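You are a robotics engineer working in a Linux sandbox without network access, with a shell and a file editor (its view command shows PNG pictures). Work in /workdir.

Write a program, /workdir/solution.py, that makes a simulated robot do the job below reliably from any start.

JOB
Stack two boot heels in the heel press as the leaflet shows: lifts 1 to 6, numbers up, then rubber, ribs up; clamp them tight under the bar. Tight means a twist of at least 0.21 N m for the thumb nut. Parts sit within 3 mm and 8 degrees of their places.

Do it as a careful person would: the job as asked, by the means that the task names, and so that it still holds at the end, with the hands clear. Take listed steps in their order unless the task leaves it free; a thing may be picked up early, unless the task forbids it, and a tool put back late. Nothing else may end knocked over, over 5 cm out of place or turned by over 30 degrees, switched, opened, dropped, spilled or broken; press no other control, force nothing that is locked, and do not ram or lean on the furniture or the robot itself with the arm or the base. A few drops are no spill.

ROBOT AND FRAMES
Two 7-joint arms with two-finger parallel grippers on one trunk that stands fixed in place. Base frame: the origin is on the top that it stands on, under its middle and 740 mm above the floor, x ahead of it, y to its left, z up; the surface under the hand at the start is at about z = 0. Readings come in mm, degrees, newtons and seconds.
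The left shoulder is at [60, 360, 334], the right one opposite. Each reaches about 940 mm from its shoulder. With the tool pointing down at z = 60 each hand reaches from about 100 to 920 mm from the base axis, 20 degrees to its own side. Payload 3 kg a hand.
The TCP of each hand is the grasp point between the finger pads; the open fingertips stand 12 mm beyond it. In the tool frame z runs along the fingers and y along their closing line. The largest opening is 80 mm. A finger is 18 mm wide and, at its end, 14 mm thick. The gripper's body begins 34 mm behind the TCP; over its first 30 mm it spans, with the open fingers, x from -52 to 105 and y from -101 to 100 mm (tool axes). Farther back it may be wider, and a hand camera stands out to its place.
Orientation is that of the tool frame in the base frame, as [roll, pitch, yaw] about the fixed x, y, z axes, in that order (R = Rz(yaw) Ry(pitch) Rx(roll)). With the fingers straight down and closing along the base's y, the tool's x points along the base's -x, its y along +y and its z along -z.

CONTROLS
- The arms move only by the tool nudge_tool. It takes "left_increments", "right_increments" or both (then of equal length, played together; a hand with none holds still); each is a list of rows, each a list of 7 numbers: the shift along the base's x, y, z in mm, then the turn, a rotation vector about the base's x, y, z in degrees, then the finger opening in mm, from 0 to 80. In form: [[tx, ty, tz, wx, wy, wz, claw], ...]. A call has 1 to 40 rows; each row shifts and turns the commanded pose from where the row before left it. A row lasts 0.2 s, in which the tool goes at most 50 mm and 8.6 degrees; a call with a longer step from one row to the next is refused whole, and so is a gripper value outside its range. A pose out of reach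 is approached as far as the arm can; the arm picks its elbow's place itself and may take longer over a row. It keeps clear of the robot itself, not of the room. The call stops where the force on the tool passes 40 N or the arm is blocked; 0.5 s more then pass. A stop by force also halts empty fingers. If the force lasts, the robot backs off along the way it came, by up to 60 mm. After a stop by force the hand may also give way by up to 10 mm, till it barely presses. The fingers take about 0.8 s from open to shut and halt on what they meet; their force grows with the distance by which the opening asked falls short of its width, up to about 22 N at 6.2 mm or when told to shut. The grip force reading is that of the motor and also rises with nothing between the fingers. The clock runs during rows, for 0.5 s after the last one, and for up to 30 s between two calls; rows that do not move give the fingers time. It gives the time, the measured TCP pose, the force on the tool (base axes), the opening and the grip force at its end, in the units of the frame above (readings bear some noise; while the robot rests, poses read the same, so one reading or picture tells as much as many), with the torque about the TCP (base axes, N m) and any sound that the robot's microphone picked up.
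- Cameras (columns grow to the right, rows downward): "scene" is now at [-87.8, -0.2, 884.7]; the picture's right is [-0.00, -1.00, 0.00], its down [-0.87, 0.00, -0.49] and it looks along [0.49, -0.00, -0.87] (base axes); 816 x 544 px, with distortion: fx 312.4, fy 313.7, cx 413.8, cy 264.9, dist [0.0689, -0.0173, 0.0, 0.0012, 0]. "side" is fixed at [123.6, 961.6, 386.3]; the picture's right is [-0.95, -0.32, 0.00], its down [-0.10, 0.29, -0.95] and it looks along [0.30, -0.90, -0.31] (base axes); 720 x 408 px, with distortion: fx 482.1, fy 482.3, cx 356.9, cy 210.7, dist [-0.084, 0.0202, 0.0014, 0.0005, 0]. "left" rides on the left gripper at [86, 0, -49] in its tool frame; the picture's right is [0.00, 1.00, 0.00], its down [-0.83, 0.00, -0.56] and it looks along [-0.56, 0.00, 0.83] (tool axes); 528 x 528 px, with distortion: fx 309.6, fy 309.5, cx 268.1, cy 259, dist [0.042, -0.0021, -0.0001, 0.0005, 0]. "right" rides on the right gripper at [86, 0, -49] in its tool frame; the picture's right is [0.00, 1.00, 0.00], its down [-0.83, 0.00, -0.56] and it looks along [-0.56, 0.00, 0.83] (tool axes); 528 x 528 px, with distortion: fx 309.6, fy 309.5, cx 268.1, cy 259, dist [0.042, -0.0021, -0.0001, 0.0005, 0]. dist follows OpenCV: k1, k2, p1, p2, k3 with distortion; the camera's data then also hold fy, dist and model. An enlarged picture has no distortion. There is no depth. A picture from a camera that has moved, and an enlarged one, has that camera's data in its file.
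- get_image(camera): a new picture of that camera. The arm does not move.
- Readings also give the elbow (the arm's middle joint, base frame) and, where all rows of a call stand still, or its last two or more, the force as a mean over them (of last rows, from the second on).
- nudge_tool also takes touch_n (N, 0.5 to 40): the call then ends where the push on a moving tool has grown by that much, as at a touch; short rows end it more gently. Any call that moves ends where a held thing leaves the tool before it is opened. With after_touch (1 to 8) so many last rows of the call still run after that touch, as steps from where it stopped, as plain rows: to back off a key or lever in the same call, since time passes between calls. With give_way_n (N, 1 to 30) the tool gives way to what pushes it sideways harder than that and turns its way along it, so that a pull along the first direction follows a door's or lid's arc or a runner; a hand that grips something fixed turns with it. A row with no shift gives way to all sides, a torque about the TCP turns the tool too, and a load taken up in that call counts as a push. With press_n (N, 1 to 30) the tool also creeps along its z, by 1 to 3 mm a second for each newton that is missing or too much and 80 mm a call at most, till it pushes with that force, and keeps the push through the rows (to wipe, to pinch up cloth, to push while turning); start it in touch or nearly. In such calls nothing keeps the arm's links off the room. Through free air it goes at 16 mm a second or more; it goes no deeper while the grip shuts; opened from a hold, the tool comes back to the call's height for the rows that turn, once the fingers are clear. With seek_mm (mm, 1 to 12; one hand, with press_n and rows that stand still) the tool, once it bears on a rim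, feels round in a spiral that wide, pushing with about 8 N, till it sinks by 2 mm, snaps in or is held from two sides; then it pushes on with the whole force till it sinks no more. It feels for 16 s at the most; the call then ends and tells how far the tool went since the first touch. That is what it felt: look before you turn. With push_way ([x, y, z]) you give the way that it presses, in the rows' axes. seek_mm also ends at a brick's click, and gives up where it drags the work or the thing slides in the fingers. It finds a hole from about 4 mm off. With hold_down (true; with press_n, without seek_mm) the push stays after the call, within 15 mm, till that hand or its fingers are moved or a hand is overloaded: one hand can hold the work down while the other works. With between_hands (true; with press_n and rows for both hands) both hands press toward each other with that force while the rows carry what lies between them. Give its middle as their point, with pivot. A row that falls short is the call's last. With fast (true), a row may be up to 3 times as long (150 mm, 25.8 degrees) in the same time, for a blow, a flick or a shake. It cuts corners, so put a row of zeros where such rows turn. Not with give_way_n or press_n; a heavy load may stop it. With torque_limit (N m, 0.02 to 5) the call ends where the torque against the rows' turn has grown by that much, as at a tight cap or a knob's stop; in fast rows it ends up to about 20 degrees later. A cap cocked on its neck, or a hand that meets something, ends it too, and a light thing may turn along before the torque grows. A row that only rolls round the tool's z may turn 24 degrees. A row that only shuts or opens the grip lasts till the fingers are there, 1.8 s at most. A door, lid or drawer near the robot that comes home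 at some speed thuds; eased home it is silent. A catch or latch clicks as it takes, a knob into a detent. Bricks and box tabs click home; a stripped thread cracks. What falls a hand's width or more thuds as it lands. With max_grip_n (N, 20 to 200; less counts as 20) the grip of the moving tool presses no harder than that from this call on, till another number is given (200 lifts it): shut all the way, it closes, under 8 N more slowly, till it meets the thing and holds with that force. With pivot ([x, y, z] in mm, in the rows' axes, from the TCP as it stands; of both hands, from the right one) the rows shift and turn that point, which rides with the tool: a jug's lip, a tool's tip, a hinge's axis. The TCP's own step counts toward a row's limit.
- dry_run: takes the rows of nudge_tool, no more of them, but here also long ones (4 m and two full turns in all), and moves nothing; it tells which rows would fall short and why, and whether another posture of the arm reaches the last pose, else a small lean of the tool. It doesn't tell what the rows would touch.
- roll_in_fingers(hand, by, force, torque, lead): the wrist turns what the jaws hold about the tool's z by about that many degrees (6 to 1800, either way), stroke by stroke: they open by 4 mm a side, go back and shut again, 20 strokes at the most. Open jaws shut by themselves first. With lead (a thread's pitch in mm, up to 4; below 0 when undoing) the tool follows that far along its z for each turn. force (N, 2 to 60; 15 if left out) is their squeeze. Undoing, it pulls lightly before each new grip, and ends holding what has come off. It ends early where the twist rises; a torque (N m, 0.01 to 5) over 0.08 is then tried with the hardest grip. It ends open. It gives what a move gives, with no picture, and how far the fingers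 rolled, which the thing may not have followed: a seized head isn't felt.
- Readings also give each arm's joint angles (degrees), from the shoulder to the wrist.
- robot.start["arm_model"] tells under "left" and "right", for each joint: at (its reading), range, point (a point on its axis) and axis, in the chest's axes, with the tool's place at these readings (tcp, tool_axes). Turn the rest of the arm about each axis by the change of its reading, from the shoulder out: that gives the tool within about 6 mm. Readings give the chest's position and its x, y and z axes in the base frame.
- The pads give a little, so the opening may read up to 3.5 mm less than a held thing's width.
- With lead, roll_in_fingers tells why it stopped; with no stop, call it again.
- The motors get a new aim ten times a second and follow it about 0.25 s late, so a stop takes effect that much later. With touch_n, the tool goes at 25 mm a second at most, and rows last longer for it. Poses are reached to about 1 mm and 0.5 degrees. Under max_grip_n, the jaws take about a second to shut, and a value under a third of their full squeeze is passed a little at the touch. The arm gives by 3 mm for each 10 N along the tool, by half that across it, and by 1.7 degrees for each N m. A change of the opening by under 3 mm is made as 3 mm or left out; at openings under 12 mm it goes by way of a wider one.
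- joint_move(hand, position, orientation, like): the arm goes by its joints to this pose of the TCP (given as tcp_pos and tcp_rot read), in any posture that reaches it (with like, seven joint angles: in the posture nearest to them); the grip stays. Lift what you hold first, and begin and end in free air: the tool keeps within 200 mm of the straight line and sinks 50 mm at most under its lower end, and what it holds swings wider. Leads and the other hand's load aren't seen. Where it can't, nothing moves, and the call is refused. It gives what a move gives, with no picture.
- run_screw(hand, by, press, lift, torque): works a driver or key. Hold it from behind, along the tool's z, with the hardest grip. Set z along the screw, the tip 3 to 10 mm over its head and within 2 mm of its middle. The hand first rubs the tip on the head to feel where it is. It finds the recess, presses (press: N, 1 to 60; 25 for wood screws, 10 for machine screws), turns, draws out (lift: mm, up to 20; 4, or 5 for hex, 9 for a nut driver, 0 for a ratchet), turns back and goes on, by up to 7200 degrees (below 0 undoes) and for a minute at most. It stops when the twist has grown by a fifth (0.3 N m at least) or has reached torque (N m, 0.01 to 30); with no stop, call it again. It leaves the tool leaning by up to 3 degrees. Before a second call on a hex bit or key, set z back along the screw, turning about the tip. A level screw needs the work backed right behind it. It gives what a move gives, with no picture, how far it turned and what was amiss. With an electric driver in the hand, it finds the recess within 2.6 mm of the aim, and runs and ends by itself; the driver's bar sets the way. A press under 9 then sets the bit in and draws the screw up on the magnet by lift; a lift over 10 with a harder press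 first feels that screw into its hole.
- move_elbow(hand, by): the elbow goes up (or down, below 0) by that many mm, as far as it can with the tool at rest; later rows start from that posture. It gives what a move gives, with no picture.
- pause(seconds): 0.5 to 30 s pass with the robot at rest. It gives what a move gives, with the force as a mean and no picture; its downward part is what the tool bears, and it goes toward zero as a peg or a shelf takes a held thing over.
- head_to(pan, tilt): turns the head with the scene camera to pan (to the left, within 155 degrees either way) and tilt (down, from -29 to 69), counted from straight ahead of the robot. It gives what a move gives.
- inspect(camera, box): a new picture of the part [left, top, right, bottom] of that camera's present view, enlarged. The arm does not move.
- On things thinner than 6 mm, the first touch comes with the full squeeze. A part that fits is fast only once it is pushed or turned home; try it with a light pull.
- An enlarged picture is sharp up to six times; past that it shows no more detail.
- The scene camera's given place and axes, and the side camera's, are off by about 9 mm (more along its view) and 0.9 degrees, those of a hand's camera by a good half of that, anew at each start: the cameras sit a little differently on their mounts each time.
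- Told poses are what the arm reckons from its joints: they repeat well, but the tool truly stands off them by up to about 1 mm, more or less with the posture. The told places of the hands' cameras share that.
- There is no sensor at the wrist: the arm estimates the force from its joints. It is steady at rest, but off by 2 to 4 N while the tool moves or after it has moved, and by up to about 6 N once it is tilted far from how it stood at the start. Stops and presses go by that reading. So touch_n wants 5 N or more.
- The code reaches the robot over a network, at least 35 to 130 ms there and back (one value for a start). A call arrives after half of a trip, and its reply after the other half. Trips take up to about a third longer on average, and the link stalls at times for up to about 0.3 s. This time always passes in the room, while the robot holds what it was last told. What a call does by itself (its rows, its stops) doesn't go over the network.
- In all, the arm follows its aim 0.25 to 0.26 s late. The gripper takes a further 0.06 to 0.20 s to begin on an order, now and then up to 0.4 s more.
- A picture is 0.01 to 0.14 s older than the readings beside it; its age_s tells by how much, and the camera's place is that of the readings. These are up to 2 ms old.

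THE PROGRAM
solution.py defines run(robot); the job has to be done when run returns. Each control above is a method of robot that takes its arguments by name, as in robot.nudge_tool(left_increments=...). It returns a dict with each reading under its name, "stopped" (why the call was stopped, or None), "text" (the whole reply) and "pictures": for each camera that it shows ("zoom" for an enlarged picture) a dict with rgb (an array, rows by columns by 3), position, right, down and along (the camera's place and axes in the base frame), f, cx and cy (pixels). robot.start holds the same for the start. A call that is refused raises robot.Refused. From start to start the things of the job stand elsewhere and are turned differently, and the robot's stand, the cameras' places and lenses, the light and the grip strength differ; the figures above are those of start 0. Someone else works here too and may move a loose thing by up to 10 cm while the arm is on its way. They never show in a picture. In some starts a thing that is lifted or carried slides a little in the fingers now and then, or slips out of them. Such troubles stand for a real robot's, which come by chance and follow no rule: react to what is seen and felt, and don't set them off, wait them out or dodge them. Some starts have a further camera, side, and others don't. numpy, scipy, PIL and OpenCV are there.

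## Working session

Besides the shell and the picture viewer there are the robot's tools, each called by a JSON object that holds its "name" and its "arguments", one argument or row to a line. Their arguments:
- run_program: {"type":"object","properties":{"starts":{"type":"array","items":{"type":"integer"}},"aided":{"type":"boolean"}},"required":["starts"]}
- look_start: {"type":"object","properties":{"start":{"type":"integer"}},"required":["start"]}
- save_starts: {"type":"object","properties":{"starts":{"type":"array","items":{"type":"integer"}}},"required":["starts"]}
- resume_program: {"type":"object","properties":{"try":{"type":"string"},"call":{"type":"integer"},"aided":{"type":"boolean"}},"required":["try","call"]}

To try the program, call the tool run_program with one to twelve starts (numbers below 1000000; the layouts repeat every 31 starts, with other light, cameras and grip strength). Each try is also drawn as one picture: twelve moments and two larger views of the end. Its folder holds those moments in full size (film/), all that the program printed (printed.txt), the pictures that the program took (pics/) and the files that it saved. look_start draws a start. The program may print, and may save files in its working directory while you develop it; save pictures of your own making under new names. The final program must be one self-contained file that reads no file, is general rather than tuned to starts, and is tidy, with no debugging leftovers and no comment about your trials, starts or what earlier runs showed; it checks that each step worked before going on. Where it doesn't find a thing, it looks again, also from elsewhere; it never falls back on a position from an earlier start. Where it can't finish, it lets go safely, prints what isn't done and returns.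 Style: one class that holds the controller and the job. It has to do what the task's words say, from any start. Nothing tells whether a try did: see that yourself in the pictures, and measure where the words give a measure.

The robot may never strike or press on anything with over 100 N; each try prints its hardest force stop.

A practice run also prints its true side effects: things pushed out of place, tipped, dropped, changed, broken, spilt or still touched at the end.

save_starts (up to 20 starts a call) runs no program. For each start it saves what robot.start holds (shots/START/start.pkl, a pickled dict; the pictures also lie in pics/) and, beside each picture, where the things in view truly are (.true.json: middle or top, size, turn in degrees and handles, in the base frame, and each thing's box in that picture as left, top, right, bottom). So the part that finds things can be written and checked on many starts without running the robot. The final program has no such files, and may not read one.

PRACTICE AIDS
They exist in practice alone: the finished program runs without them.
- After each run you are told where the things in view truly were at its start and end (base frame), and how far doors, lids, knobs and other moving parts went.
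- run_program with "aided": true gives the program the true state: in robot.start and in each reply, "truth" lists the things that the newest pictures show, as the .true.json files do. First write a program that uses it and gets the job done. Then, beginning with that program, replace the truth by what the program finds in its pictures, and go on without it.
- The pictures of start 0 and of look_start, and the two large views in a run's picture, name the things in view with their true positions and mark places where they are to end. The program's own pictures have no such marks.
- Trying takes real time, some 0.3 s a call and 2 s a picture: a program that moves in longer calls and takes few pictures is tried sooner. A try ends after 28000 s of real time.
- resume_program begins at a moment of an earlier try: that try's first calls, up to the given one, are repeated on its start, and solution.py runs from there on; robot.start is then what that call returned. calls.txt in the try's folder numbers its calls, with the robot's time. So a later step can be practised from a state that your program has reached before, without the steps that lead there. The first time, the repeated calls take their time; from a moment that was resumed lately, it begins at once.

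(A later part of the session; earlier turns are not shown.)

```bash
cd /workdir/dev; wc src/*.py; cat src/a_head.py
```

```text
  393  2631 18971 src/a_head.py
  616  3550 31434 src/b_job.py
 1009  6181 50405 total
"""Stacks two boot heels in the heel press and clamps them under the bar.

Lengths are in mm and angles in degrees; a pose is a 4 x 4 matrix. A thing's frame lies in the
middle of its underside, with y toward the round end of a heel.
"""
from itertools import product
from types import SimpleNamespace as Record

import cv2
import numpy as np
from numpy.linalg import inv, norm
from scipy.optimize import least_squares
from scipy.sparse.csgraph import dijkstra
from scipy.spatial.transform import Rotation

UP = np.array([0.0, 0.0, 1.0])


# ---------------------------------------------------------------------------- geometry

def pose(shift=(0, 0, 0), turn=(0, 0, 0)):
    """The pose, or array of poses, with this shift and rotation vector."""
    shift, turn = np.broadcast_arrays(np.array(shift, float), np.array(turn, float))
    turns = Rotation.from_rotvec(np.array(turn).reshape(-1, 3), degrees=True)
    result = np.tile(np.eye(4), shift.shape[:-1] + (1, 1))
    result[..., :3, :3] = turns.as_matrix().reshape(shift.shape + (3,))
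    result[..., :3, 3] = shift
    return result


def turn_of(frame):
    return Rotation.from_matrix(frame[..., :3, :3]).as_rotvec(degrees=True)


def tilt_of(frame):
    return np.degrees(np.arccos(np.clip(frame[2, 2], -1, 1)))


def raised(frame, height):
    return pose(height * UP) @ frame


def carry(frame, points):
    """Points given in a frame, as seen from outside it."""
    return points @ np.swapaxes(frame[..., :3, :3], -1, -2) + frame[..., None, :3, 3]


def grid(*ranges):
    """All combinations of values; each range is (half span, step), or 0 for none."""
    values = [np.arange(-r[0], r[0] + r[1] / 2, r[1]) if r else [0.0] for r in ranges]
    return np.stack(np.meshgrid(*values), -1).reshape(-1, len(ranges))


def box(centre, half, rounding=0.0, frame=np.eye(4)):
    return Record(frame=frame @ pose(centre), half=np.array(half, float), rounding=rounding)


def gaps(boxes, centres, radii):
    """The least distance from spheres (centres: ... x n x 3) to the boxes."""
    least = np.full(centres.shape[:-2], np.inf)
    for solid in boxes:
        beyond = abs(carry(inv(solid.frame), centres)) - solid.half + solid.rounding
        distance = norm(np.maximum(beyond, 0), axis=-1) - solid.rounding - radii
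        least = np.minimum(least, distance.min(-1))
    return least


def trace(corners, spacing, closed=True):
    """Evenly spaced points along a polygon, each with its direction (n x 2 x 3)."""
    corners = np.array([*corners, corners[0]] if closed else corners, float)
    sides = np.diff(corners, axis=0)
    ends = np.cumsum(norm(sides, axis=1))
    count = round(ends[-1] / spacing)
    along = (np.arange(count) + 0.5) * ends[-1] / count
    side = np.searchsorted(ends, along)
    directions = sides[side] / norm(sides[side], axis=1, keepdims=True)
    return np.stack([corners[side + 1] - directions * (ends[side] - along)[:, None], directions], 1)


def circle(x, y, z, radius):
    angles = np.radians(np.arange(0, 360, 5))
    return [(x + radius * np.cos(a), y + radius * np.sin(a), z) for a in angles]


def rectangle(length, width, z=0):
    return [(x * length / 2, y * width / 2, z) for x, y in ((1, -1), (1, 1), (-1, 1), (-1, -1))]


def heel_outline(width, length):
    angles = np.radians(np.arange(0, 181, 3))
    arc = [(width / 2 * np.cos(a), length * (0.515 * np.sin(a) - 0.015), 0) for a in angles]
    return np.array([(0.48 * width, -length / 2, 0), *arc, (-0.48 * width, -length / 2, 0)])


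# ---------------------------------------------------------------------------- the things

PLATE_TOP, PIN_TOP, STUD_TOP = 14.0, 61.0, 89.0
HEEL_X, FLAT_EDGE_Y, PIN_X, PIN_INSET = 42.0, -26.0, 12.0, 13.0
STUD_X, STUD_Y = 98.0, -6.0
LEAFLET_SLOPE = 59.0
HEEL = ["lift 1", "lift 2", "lift 3", "lift 4", "lift 5", "lift 6", "rubber"]
NO_EDGES = np.zeros((0, 2, 3))


def shape(size, rim=NO_EDGES, holes=(), lines=NO_EDGES, colour=None):
    """A thing's size and edges: its lower rim, the holes in its top and its printed lines."""
    holes = [trace(circle(x, y, size[2], radius), radius / 2) for x, y, radius in holes]
    return Record(size=np.array(size, float), rim=rim, holes=np.concatenate([NO_EDGES, *holes]),
                  lines=lines, colour=colour)


def heel_shape(level):
    width, length, rubber = 58 - 2.6 * level, 62 - 3.0 * level, HEEL[level] == "rubber"
    holes = [(side * PIN_X, PIN_INSET - length / 2, 2.6) for side in (-1, 1)]
    return shape((width, length, 6 if rubber else 7), trace(heel_outline(width, length), 2), holes,
                 colour="black" if rubber else ("brown", "tan")[level % 2])


def press_shape():
    """The plate, and both sides of its white outlines, each with the white on its left."""
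    lines = []
    for side in (-1, 1):
        middle = (side * HEEL_X, FLAT_EDGE_Y + 31, PLATE_TOP)
        lines.append(trace(heel_outline(59.8, 63.8) + middle, 4))
        lines.append(trace(heel_outline(56.2, 60.2)[::-1] + middle, 4))
    return shape((232, 96, PLATE_TOP), trace(rectangle(231.7, 95.7, 2), 3), lines=np.concatenate(lines))


def leaflet_shape():
    """The frames round the leaflet's pictures, on a page that leans back."""
    rules = [((x, 7, 0), (x, 266, 0)) for x in np.linspace(-201.3, 201.3, 5)]
    rules += [((-201, y, 0), (201, y, 0)) for y in np.linspace(7.2, 266.3, 4)]
    lines = np.concatenate([trace(rule, 18, closed=False) for rule in rules])
    return shape((420, 297, 0), lines=lines @ pose(turn=(LEAFLET_SLOPE, 0, 0))[:3, :3].T)


SHAPES = {kind: heel_shape(level) for level, kind in enumerate(HEEL)} | {
    "bar": shape((228, 34, 12), trace(rectangle(228, 34), 3), [(-STUD_X, 0, 5), (STUD_X, 0, 5)]),
    "nut": shape((30, 30, 14), trace(circle(0, 0, 4, 14.6), 1.5), [(0, 0, 4.3)], colour="yellow"),
    "press": press_shape(),
    "leaflet": leaflet_shape(),
}
TONES = {"brown": (-1.0, 0.35, 0.27), "tan": (-0.3, 0.25, 0.41), "black": (-1.43, 0.0, 0.0),
         "yellow": (-0.45, 0.27, 1.12)}
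RIM, CREASE, HOLE, LINE = range(4)


def edges(kind, eye):
    """The edges of a thing that show from a point in its frame, and the sort of each."""
    model = SHAPES[kind]
    top = model.rim.copy()
    top[:, 0, 2] = model.size[2]
    facing = (np.cross(top[:, 1], UP) * (eye - top[:, 0])).sum(1) > 0
    groups = [np.where(facing[:, None, None], model.rim, top), top[facing], model.holes, model.lines]
    return np.concatenate(groups), np.repeat([RIM, CREASE, HOLE, LINE], [len(g) for g in groups])


def body(kind, frame):
    """The box round a loose thing."""
    half = SHAPES[kind].size / 2
    return box(half * UP, half, 2, frame)


# ---------------------------------------------------------------------------- the arms

HANDS = ("left", "right")
MIRROR = {"left": np.diag([1.0, -1, 1, 1]), "right": np.eye(4)}
SHOULDER = (60, -360, 334)
LINKS = [pose((a, 0, 0), (twist, 0, 0)) @ pose((0, 0, d)) for a, twist, d in (
    (0, 0, 0), (0, -90, 0), (0, 90, 316), (82.5, 90, 0), (-82.5, -90, 384), (0, 90, 0), (88, 90, 0))]
TOOL_LENGTH = 207
JOINT_SIGN = np.array([1, 1, 1, -1, 1, -1, 1])
JOINT_ZERO = np.array([0, 0, 0, 0, 0, 180, 180])
JOINT_LOW = np.array([-164, -99, -164, 6, -164, -33, -209]) + 6
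JOINT_HIGH = np.array([164, 99, 164, 174, 164, 179, 119]) - 6
PARKED = np.array([-80.0, -15, 20, 130, 0, 65, -20])


def beads(link, first, last, radius, count=1):
    return [(link, *centre, radius) for centre in np.linspace(first, last, count)]


ARM_SPHERES = np.array(
    beads(0, (0, 0, -290), (0, 0, -290), 76) + beads(0, (0, 0, -190), (0, 0, -40), 58, 5)
    + beads(1, (0, 0, -70), (0, 0, 70), 60, 4) + beads(1, (0, -70, 0), (0, -200, 0), 58, 4)
    + beads(2, (0, 0, -90), (50, 0, -30), 58, 2)
    + beads(3, (0, 0, -55), (0, 0, 55), 58, 3) + beads(3, (-60, 50, 0), (-82, 170, 0), 58, 4)
    + beads(4, (0, 65, -160), (0, 90, -60), 36, 4) + beads(4, (0, 0, 0), (0, 80, 0), 50, 3)
    + beads(5, (88, -35, 0), (88, 35, 0), 46, 3) + beads(5, (44, 0, 0), (44, 0, 0), 46))
HAND_SPHERES = np.array(
    beads(7, (0, 0, -130), (0, 0, -130), 46) + beads(7, (-58, 0, -125), (-58, 0, -125), 30)
    + beads(7, (0, -74, -78), (0, 74, -78), 31, 7)
    + [bead for x in (-1, 1) for bead in beads(7, (9 * x, -86, -60), (9 * x, 86, -60), 17, 11)
       + beads(7, (10 * x, -91, -44), (10 * x, 91, -44), 11, 16)]
    + beads(7, (86, 0, -52), (86, 0, -52), 24) + beads(7, (35, 0, -85), (62, 0, -66), 14, 2))
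WRIST_SPHERES = HAND_SPHERES[:, 4] > 20
FINGER_SPHERES = np.array([(7, x, 7.5, z, 7.5) for x in (-2, 2) for z in (4.5, -4)]
                          + [(7, 0, 11, -12, 10), (7, 0, 15, -22, 12), (7, 0, 15, -30, 12)])


def gripper_spheres(opening):
    finger = FINGER_SPHERES + (0, 0, opening / 2, 0, 0)
    return np.r_[HAND_SPHERES, finger, finger * (1, 1, -1, 1, 1)]


def link_frames(joints):
    """The right arm's seven link frames and its tool frame; the left arm is its mirror image."""
    turns = pose(turn=(joints * JOINT_SIGN + JOINT_ZERO)[..., None] * UP)
    frames = [pose(SHOULDER)]
    for index, link in enumerate(LINKS):
        frames.append(frames[-1] @ link @ turns[..., index, :, :])
    return np.stack(frames[1:] + [frames[-1] @ pose(TOOL_LENGTH * UP)], -3)


def tool_at(hand, joints):
    return MIRROR[hand] @ link_frames(joints)[..., 7, :, :] @ MIRROR[hand]


def arm_spheres(hand, joints, spheres):
    """Where spheres that ride on the links stand at these joint angles."""
    frames = link_frames(joints)[..., spheres[:, 0].astype(int), :3, :]
    centres = np.einsum("...nij,nj->...ni", frames[..., :3], spheres[:, 1:4]) + frames[..., 3]
    return centres @ MIRROR[hand][:3, :3]


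def solve_joints(hand, tool, seeds):
    """Joint angles near each seed that put the tool at a pose, and which of them do."""
    goal, joints = MIRROR[hand] @ tool @ MIRROR[hand], np.array(seeds, float)
    for _ in range(25):
        frames = link_frames(joints)
        tips = frames[:, 7, :3, 3]
        error = np.c_[(goal[:3, 3] - tips) / 5, turn_of(goal @ inv(frames[:, 7]))]
        if abs(error).max() < 0.02:
            break
        axes = frames[:, :7, :3, 2] * JOINT_SIGN[:, None]
        sweeps = np.radians(np.cross(axes, tips[:, None] - frames[:, :7, :3, 3])) / 5
        rates = np.concatenate([sweeps, axes], 2)
        normal = np.swapaxes(rates, 1, 2) @ rates + 0.003 * np.eye(6)
        step = (rates @ np.linalg.solve(normal, error[..., None]))[..., 0]
        step /= np.maximum(1, abs(step).max(1, keepdims=True) / 25)
        joints = np.clip(joints + step, JOINT_LOW, JOINT_HIGH)
    return joints, abs(error).max(1) < 0.1


# ---------------------------------------------------------------------------- pictures

def project(shot, points):
    """Pixels of points in a picture, and the mm that a pixel spans at each."""
    seen = carry(inv(shot.eye), points)
    depth = np.maximum(seen[..., 2:], 1)
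    return seen[..., :2] / depth * shot.focal + shot.centre, depth[..., 0] / shot.focal


def project_edges(shot, frame, lines):
    """Pixels of edge points, the edges' normals there (to their right), and mm per pixel."""
    pixels, scale = project(shot, carry(frame, lines[:, 0]))
    along = project(shot, carry(frame, lines[:, 0] + 0.5 * lines[:, 1]))[0] - pixels
    along /= norm(along, axis=-1, keepdims=True) + 1e-9
    return pixels, along[..., ::-1] * (-1, 1), scale


def sample(image, pixels):
    """The image's values at a table of pixels."""
    return cv2.remap(image, pixels.astype(np.float32), None, cv2.INTER_LINEAR,
                     borderMode=cv2.BORDER_REPLICATE)


def slopes(image, blur):
    smooth = cv2.GaussianBlur(image, None, blur)
    return [cv2.Sobel(smooth, -1, *order, scale=1 / 8) for order in ((1, 0), (0, 1))]


def visible(shot, points, blockers=()):
    """Which points lie in the picture with neither an arm nor a box in front of them."""
    pixels, _ = project(shot, points)
    shown = ((pixels > 4) & (pixels < np.array(shot.image.shape[1::-1]) - 5)).all(1)
    eye = shot.eye[:3, 3]
    rays = points - eye
    centres, radii = shot.spheres[:, :3] - eye, shot.spheres[:, 3]
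    share = np.clip(rays @ centres.T / (rays ** 2).sum(1, keepdims=True), 0, 1)
    shown &= (norm(share[..., None] * rays[:, None] - centres, axis=2) > radii).all(1)
    for solid in blockers:
        start = carry(inv(solid.frame), eye[None])
        walls = np.array([-1, 1])[:, None, None] * (solid.half + 1.5)
        crossings = (walls - start) / (rays @ solid.frame[:3, :3] + 1e-9)
        enter, leave = crossings.min(0).max(1), crossings.max(0).min(1)
        shown &= (enter > leave) | (enter > 1) | (leave < 0)
    return shown


def search(shot, kind, candidates, step):
    """The candidate pose at which a thing's edges run best along those of the picture."""
    middle = candidates[len(candidates) // 2]
    lines, sorts = edges(kind, carry(inv(middle), shot.eye[None, :3, 3]))
    lines = lines[(sorts != RIM) | (lines[:, 0, 2] == SHAPES[kind].size[2])]
    lines = lines[::1 + len(lines) // 130]
    blur = max(1.0, 0.4 * step / project(shot, middle[None, :3, 3])[1][0])
    dx, dy = slopes(np.log(shot.image + 20), blur)
    strength = (dx ** 2 + dy ** 2).sum(2) + (0.04 / blur) ** 2
    field = np.dstack([(dx ** 2 - dy ** 2).sum(2), (2 * dx * dy).sum(2)]) / strength[..., None]
    field[[0, -1]] = field[:, [0, -1]] = 0
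    scores = []
    for some in np.array_split(candidates, 1 + len(candidates) // 2000):
        pixels, normals, _ = project_edges(shot, some, lines)
        found, (nx, ny) = sample(field, pixels), np.moveaxis(normals, -1, 0)
        scores.append((found[..., 0] * (nx ** 2 - ny ** 2) + found[..., 1] * 2 * nx * ny).mean(1))
    return candidates[np.concatenate(scores).argmax()]


def edges_near(shot, frame, lines, sorts, reach):
    """For each of a thing's edge points: the picture's edges across it (offsets in mm and
    strengths), how fast a shift or turn of the thing moves it that way, and a pixel's size."""
    pixels, normals, scale = project_edges(shot, frame, lines)
    steps = np.linspace(-reach, reach, 61)
    spots = pixels[:, None] + (steps / scale[:, None])[..., None] * normals[:, None]
    dx, dy = (sample(slope, spots) for slope in shot.slopes)
    across = dx * normals[:, None, :1] + dy * normals[:, None, 1:]
    rise = (across ** 2).sum(2)
    before, here, after = rise[:, :-2], rise[:, 1:-1], rise[:, 2:]
    peak = (here > before) & (here >= after)
    peak &= (sorts != LINE)[:, None] | (across[:, 1:-1].sum(2) < 0)
    parallel = (rise / ((dx ** 2 + dy ** 2).sum(2) + 1e-9))[:, 1:-1] ** 3
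    faint = (0.012 * (sample(shot.image, spots).mean((1, 2)) + 60)) ** 2
    strength = peak * parallel * here / (here + faint[:, None] + 0.1 * here.max(1, keepdims=True))
    bend = np.minimum(before - 2 * here + after, -1e-9)
    offsets = steps[1:-1] + peak * (before - after) / (2 * bend) * (steps[1] - steps[0])
    nudged = frame @ pose(0.05 * np.eye(6)[:, :3], 0.05 * np.eye(6)[:, 3:])
    moved = project(shot, carry(nudged, lines[:, 0]))[0] - pixels
    return offsets, strength, ((moved * normals).sum(2) * scale / 0.05).T, scale[:, None]


def fit(shot, kind, guess, spread, blockers=(), reach=3.0):
    """Fits a thing's edges to a picture, from a guess that may be off by spread along and about
    its axes. Gives its pose, the share of its outline in sight, and how much of that and of
    its holes the picture bears out."""
    firmness, change = (np.array(spread) + 1e-6) ** -2, np.zeros(6)
    for width in (reach, reach / 2, 0.8, 0.5):
        frame = guess @ pose(change[:3], change[3:])
        lines, sorts = edges(kind, carry(inv(frame), shot.eye[None, :3, 3]))
        shown = visible(shot, carry(frame, lines[:, 0]), blockers)
        outline = (sorts == RIM) | (sorts == LINE)
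        if not shown[outline].any():
            return Record(kind=kind, frame=guess, seen=0.0, match=0.0, holes=0.0)
        offsets, strength, rates, scale = edges_near(shot, frame, lines[shown], sorts[shown],
                                                     2 * width + 1)
        step = np.zeros(6)
        for tolerance in np.maximum(np.geomspace(width, width / 2, 6)[:, None, None], 0.7 * scale):
            belief = strength * np.exp(-0.5 * ((offsets - rates @ step[:, None]) / tolerance) ** 2)
            total = belief.sum(1) + 1e-9
            weighted = rates.T * total / (total + 0.15) / (0.5 + tolerance[:, 0]) ** 2
            step = np.linalg.solve(weighted @ rates + np.diag(firmness),
                                   weighted @ ((belief * offsets).sum(1) / total) - firmness * change)
        change += step
    matched = ((abs(offsets - rates @ step[:, None]) < 0.35 + 0.7 * scale) & (strength > 0.25)).any(1)
    holes = matched[sorts[shown] == HOLE]
    return Record(kind=kind, frame=guess @ pose(change[:3], change[3:]), seen=shown[outline].mean(),
                  match=matched[outline[shown]].mean(), holes=holes.sum() / max(1, len(holes)))


def around(frame, x=0, y=0, z=0, roll=0, pitch=0, yaw=0):
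    """Poses round a frame; each range along or about its axes is (half span, step)."""
    offsets = grid(x, y, z, roll, pitch, yaw)
    return frame @ pose(offsets[:, :3], offsets[:, 3:])


def coloured_spots(shot, centre, span, blockers):
    """Middles of the patches on the table that are clearly redder or darker than it is."""
    side = np.arange(-span, span + 1, 2.0)
    points = np.dstack([*np.meshgrid(side + centre[0], side + centre[1]), np.full([len(side)] * 2, 8)])
    pixels = project(shot, points)[0]
    inside = ((pixels > 0) & (pixels < shot.image.shape[1::-1])).all(2)
    if not inside.any():
        return []
    tones = np.log(sample(cv2.GaussianBlur(shot.image, None, 1.5), pixels) + 5)
    lit = inside & (tones.mean(2) >= np.median(tones.mean(2)[inside]))
    tones -= np.median(tones[lit], 0)
    patches = inside & ((tones[..., 0] - tones[..., 2] > 0.25) | (tones.max(2) < -0.8))
    patches = cv2.morphologyEx(patches.astype(np.uint8), cv2.MORPH_CLOSE, np.ones((4, 4)))
    depth = cv2.GaussianBlur(cv2.distanceTransform(patches, cv2.DIST_L2, 5) * 2, None, 1.5)
    peaks = points[(depth == cv2.dilate(depth, np.ones((21, 21)))) & (depth > 9) & (depth < 36)]
    return peaks[visible(shot, peaks, blockers)] * (1, 1, 0)


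def colour_of(shot, centre, radius):
    """The name of a round patch's tone: its lightness, redness and yellowness against the table."""
    rings = np.array([circle(*centre, radius * share) for share in (0.6, 0.8, 1)]
                     + [circle(*centre, distance) for distance in (38, 44, 50)])
    tones = np.log(sample(shot.image, project(shot, rings)[0]) + 5).reshape(2, -1, 3)
    lit = tones[1][tones[1].mean(1) >= np.median(tones[1].mean(1))]
    red, green, blue = np.median(tones[0], 0) - np.median(lit, 0)
    misses = {name: norm(np.subtract((green, red - green, green - blue), tone) * (0.4, 2, 1))
              for name, tone in TONES.items()}
    return min(misses, key=misses.get) if min(misses.values()) < 0.45 else "other"
```

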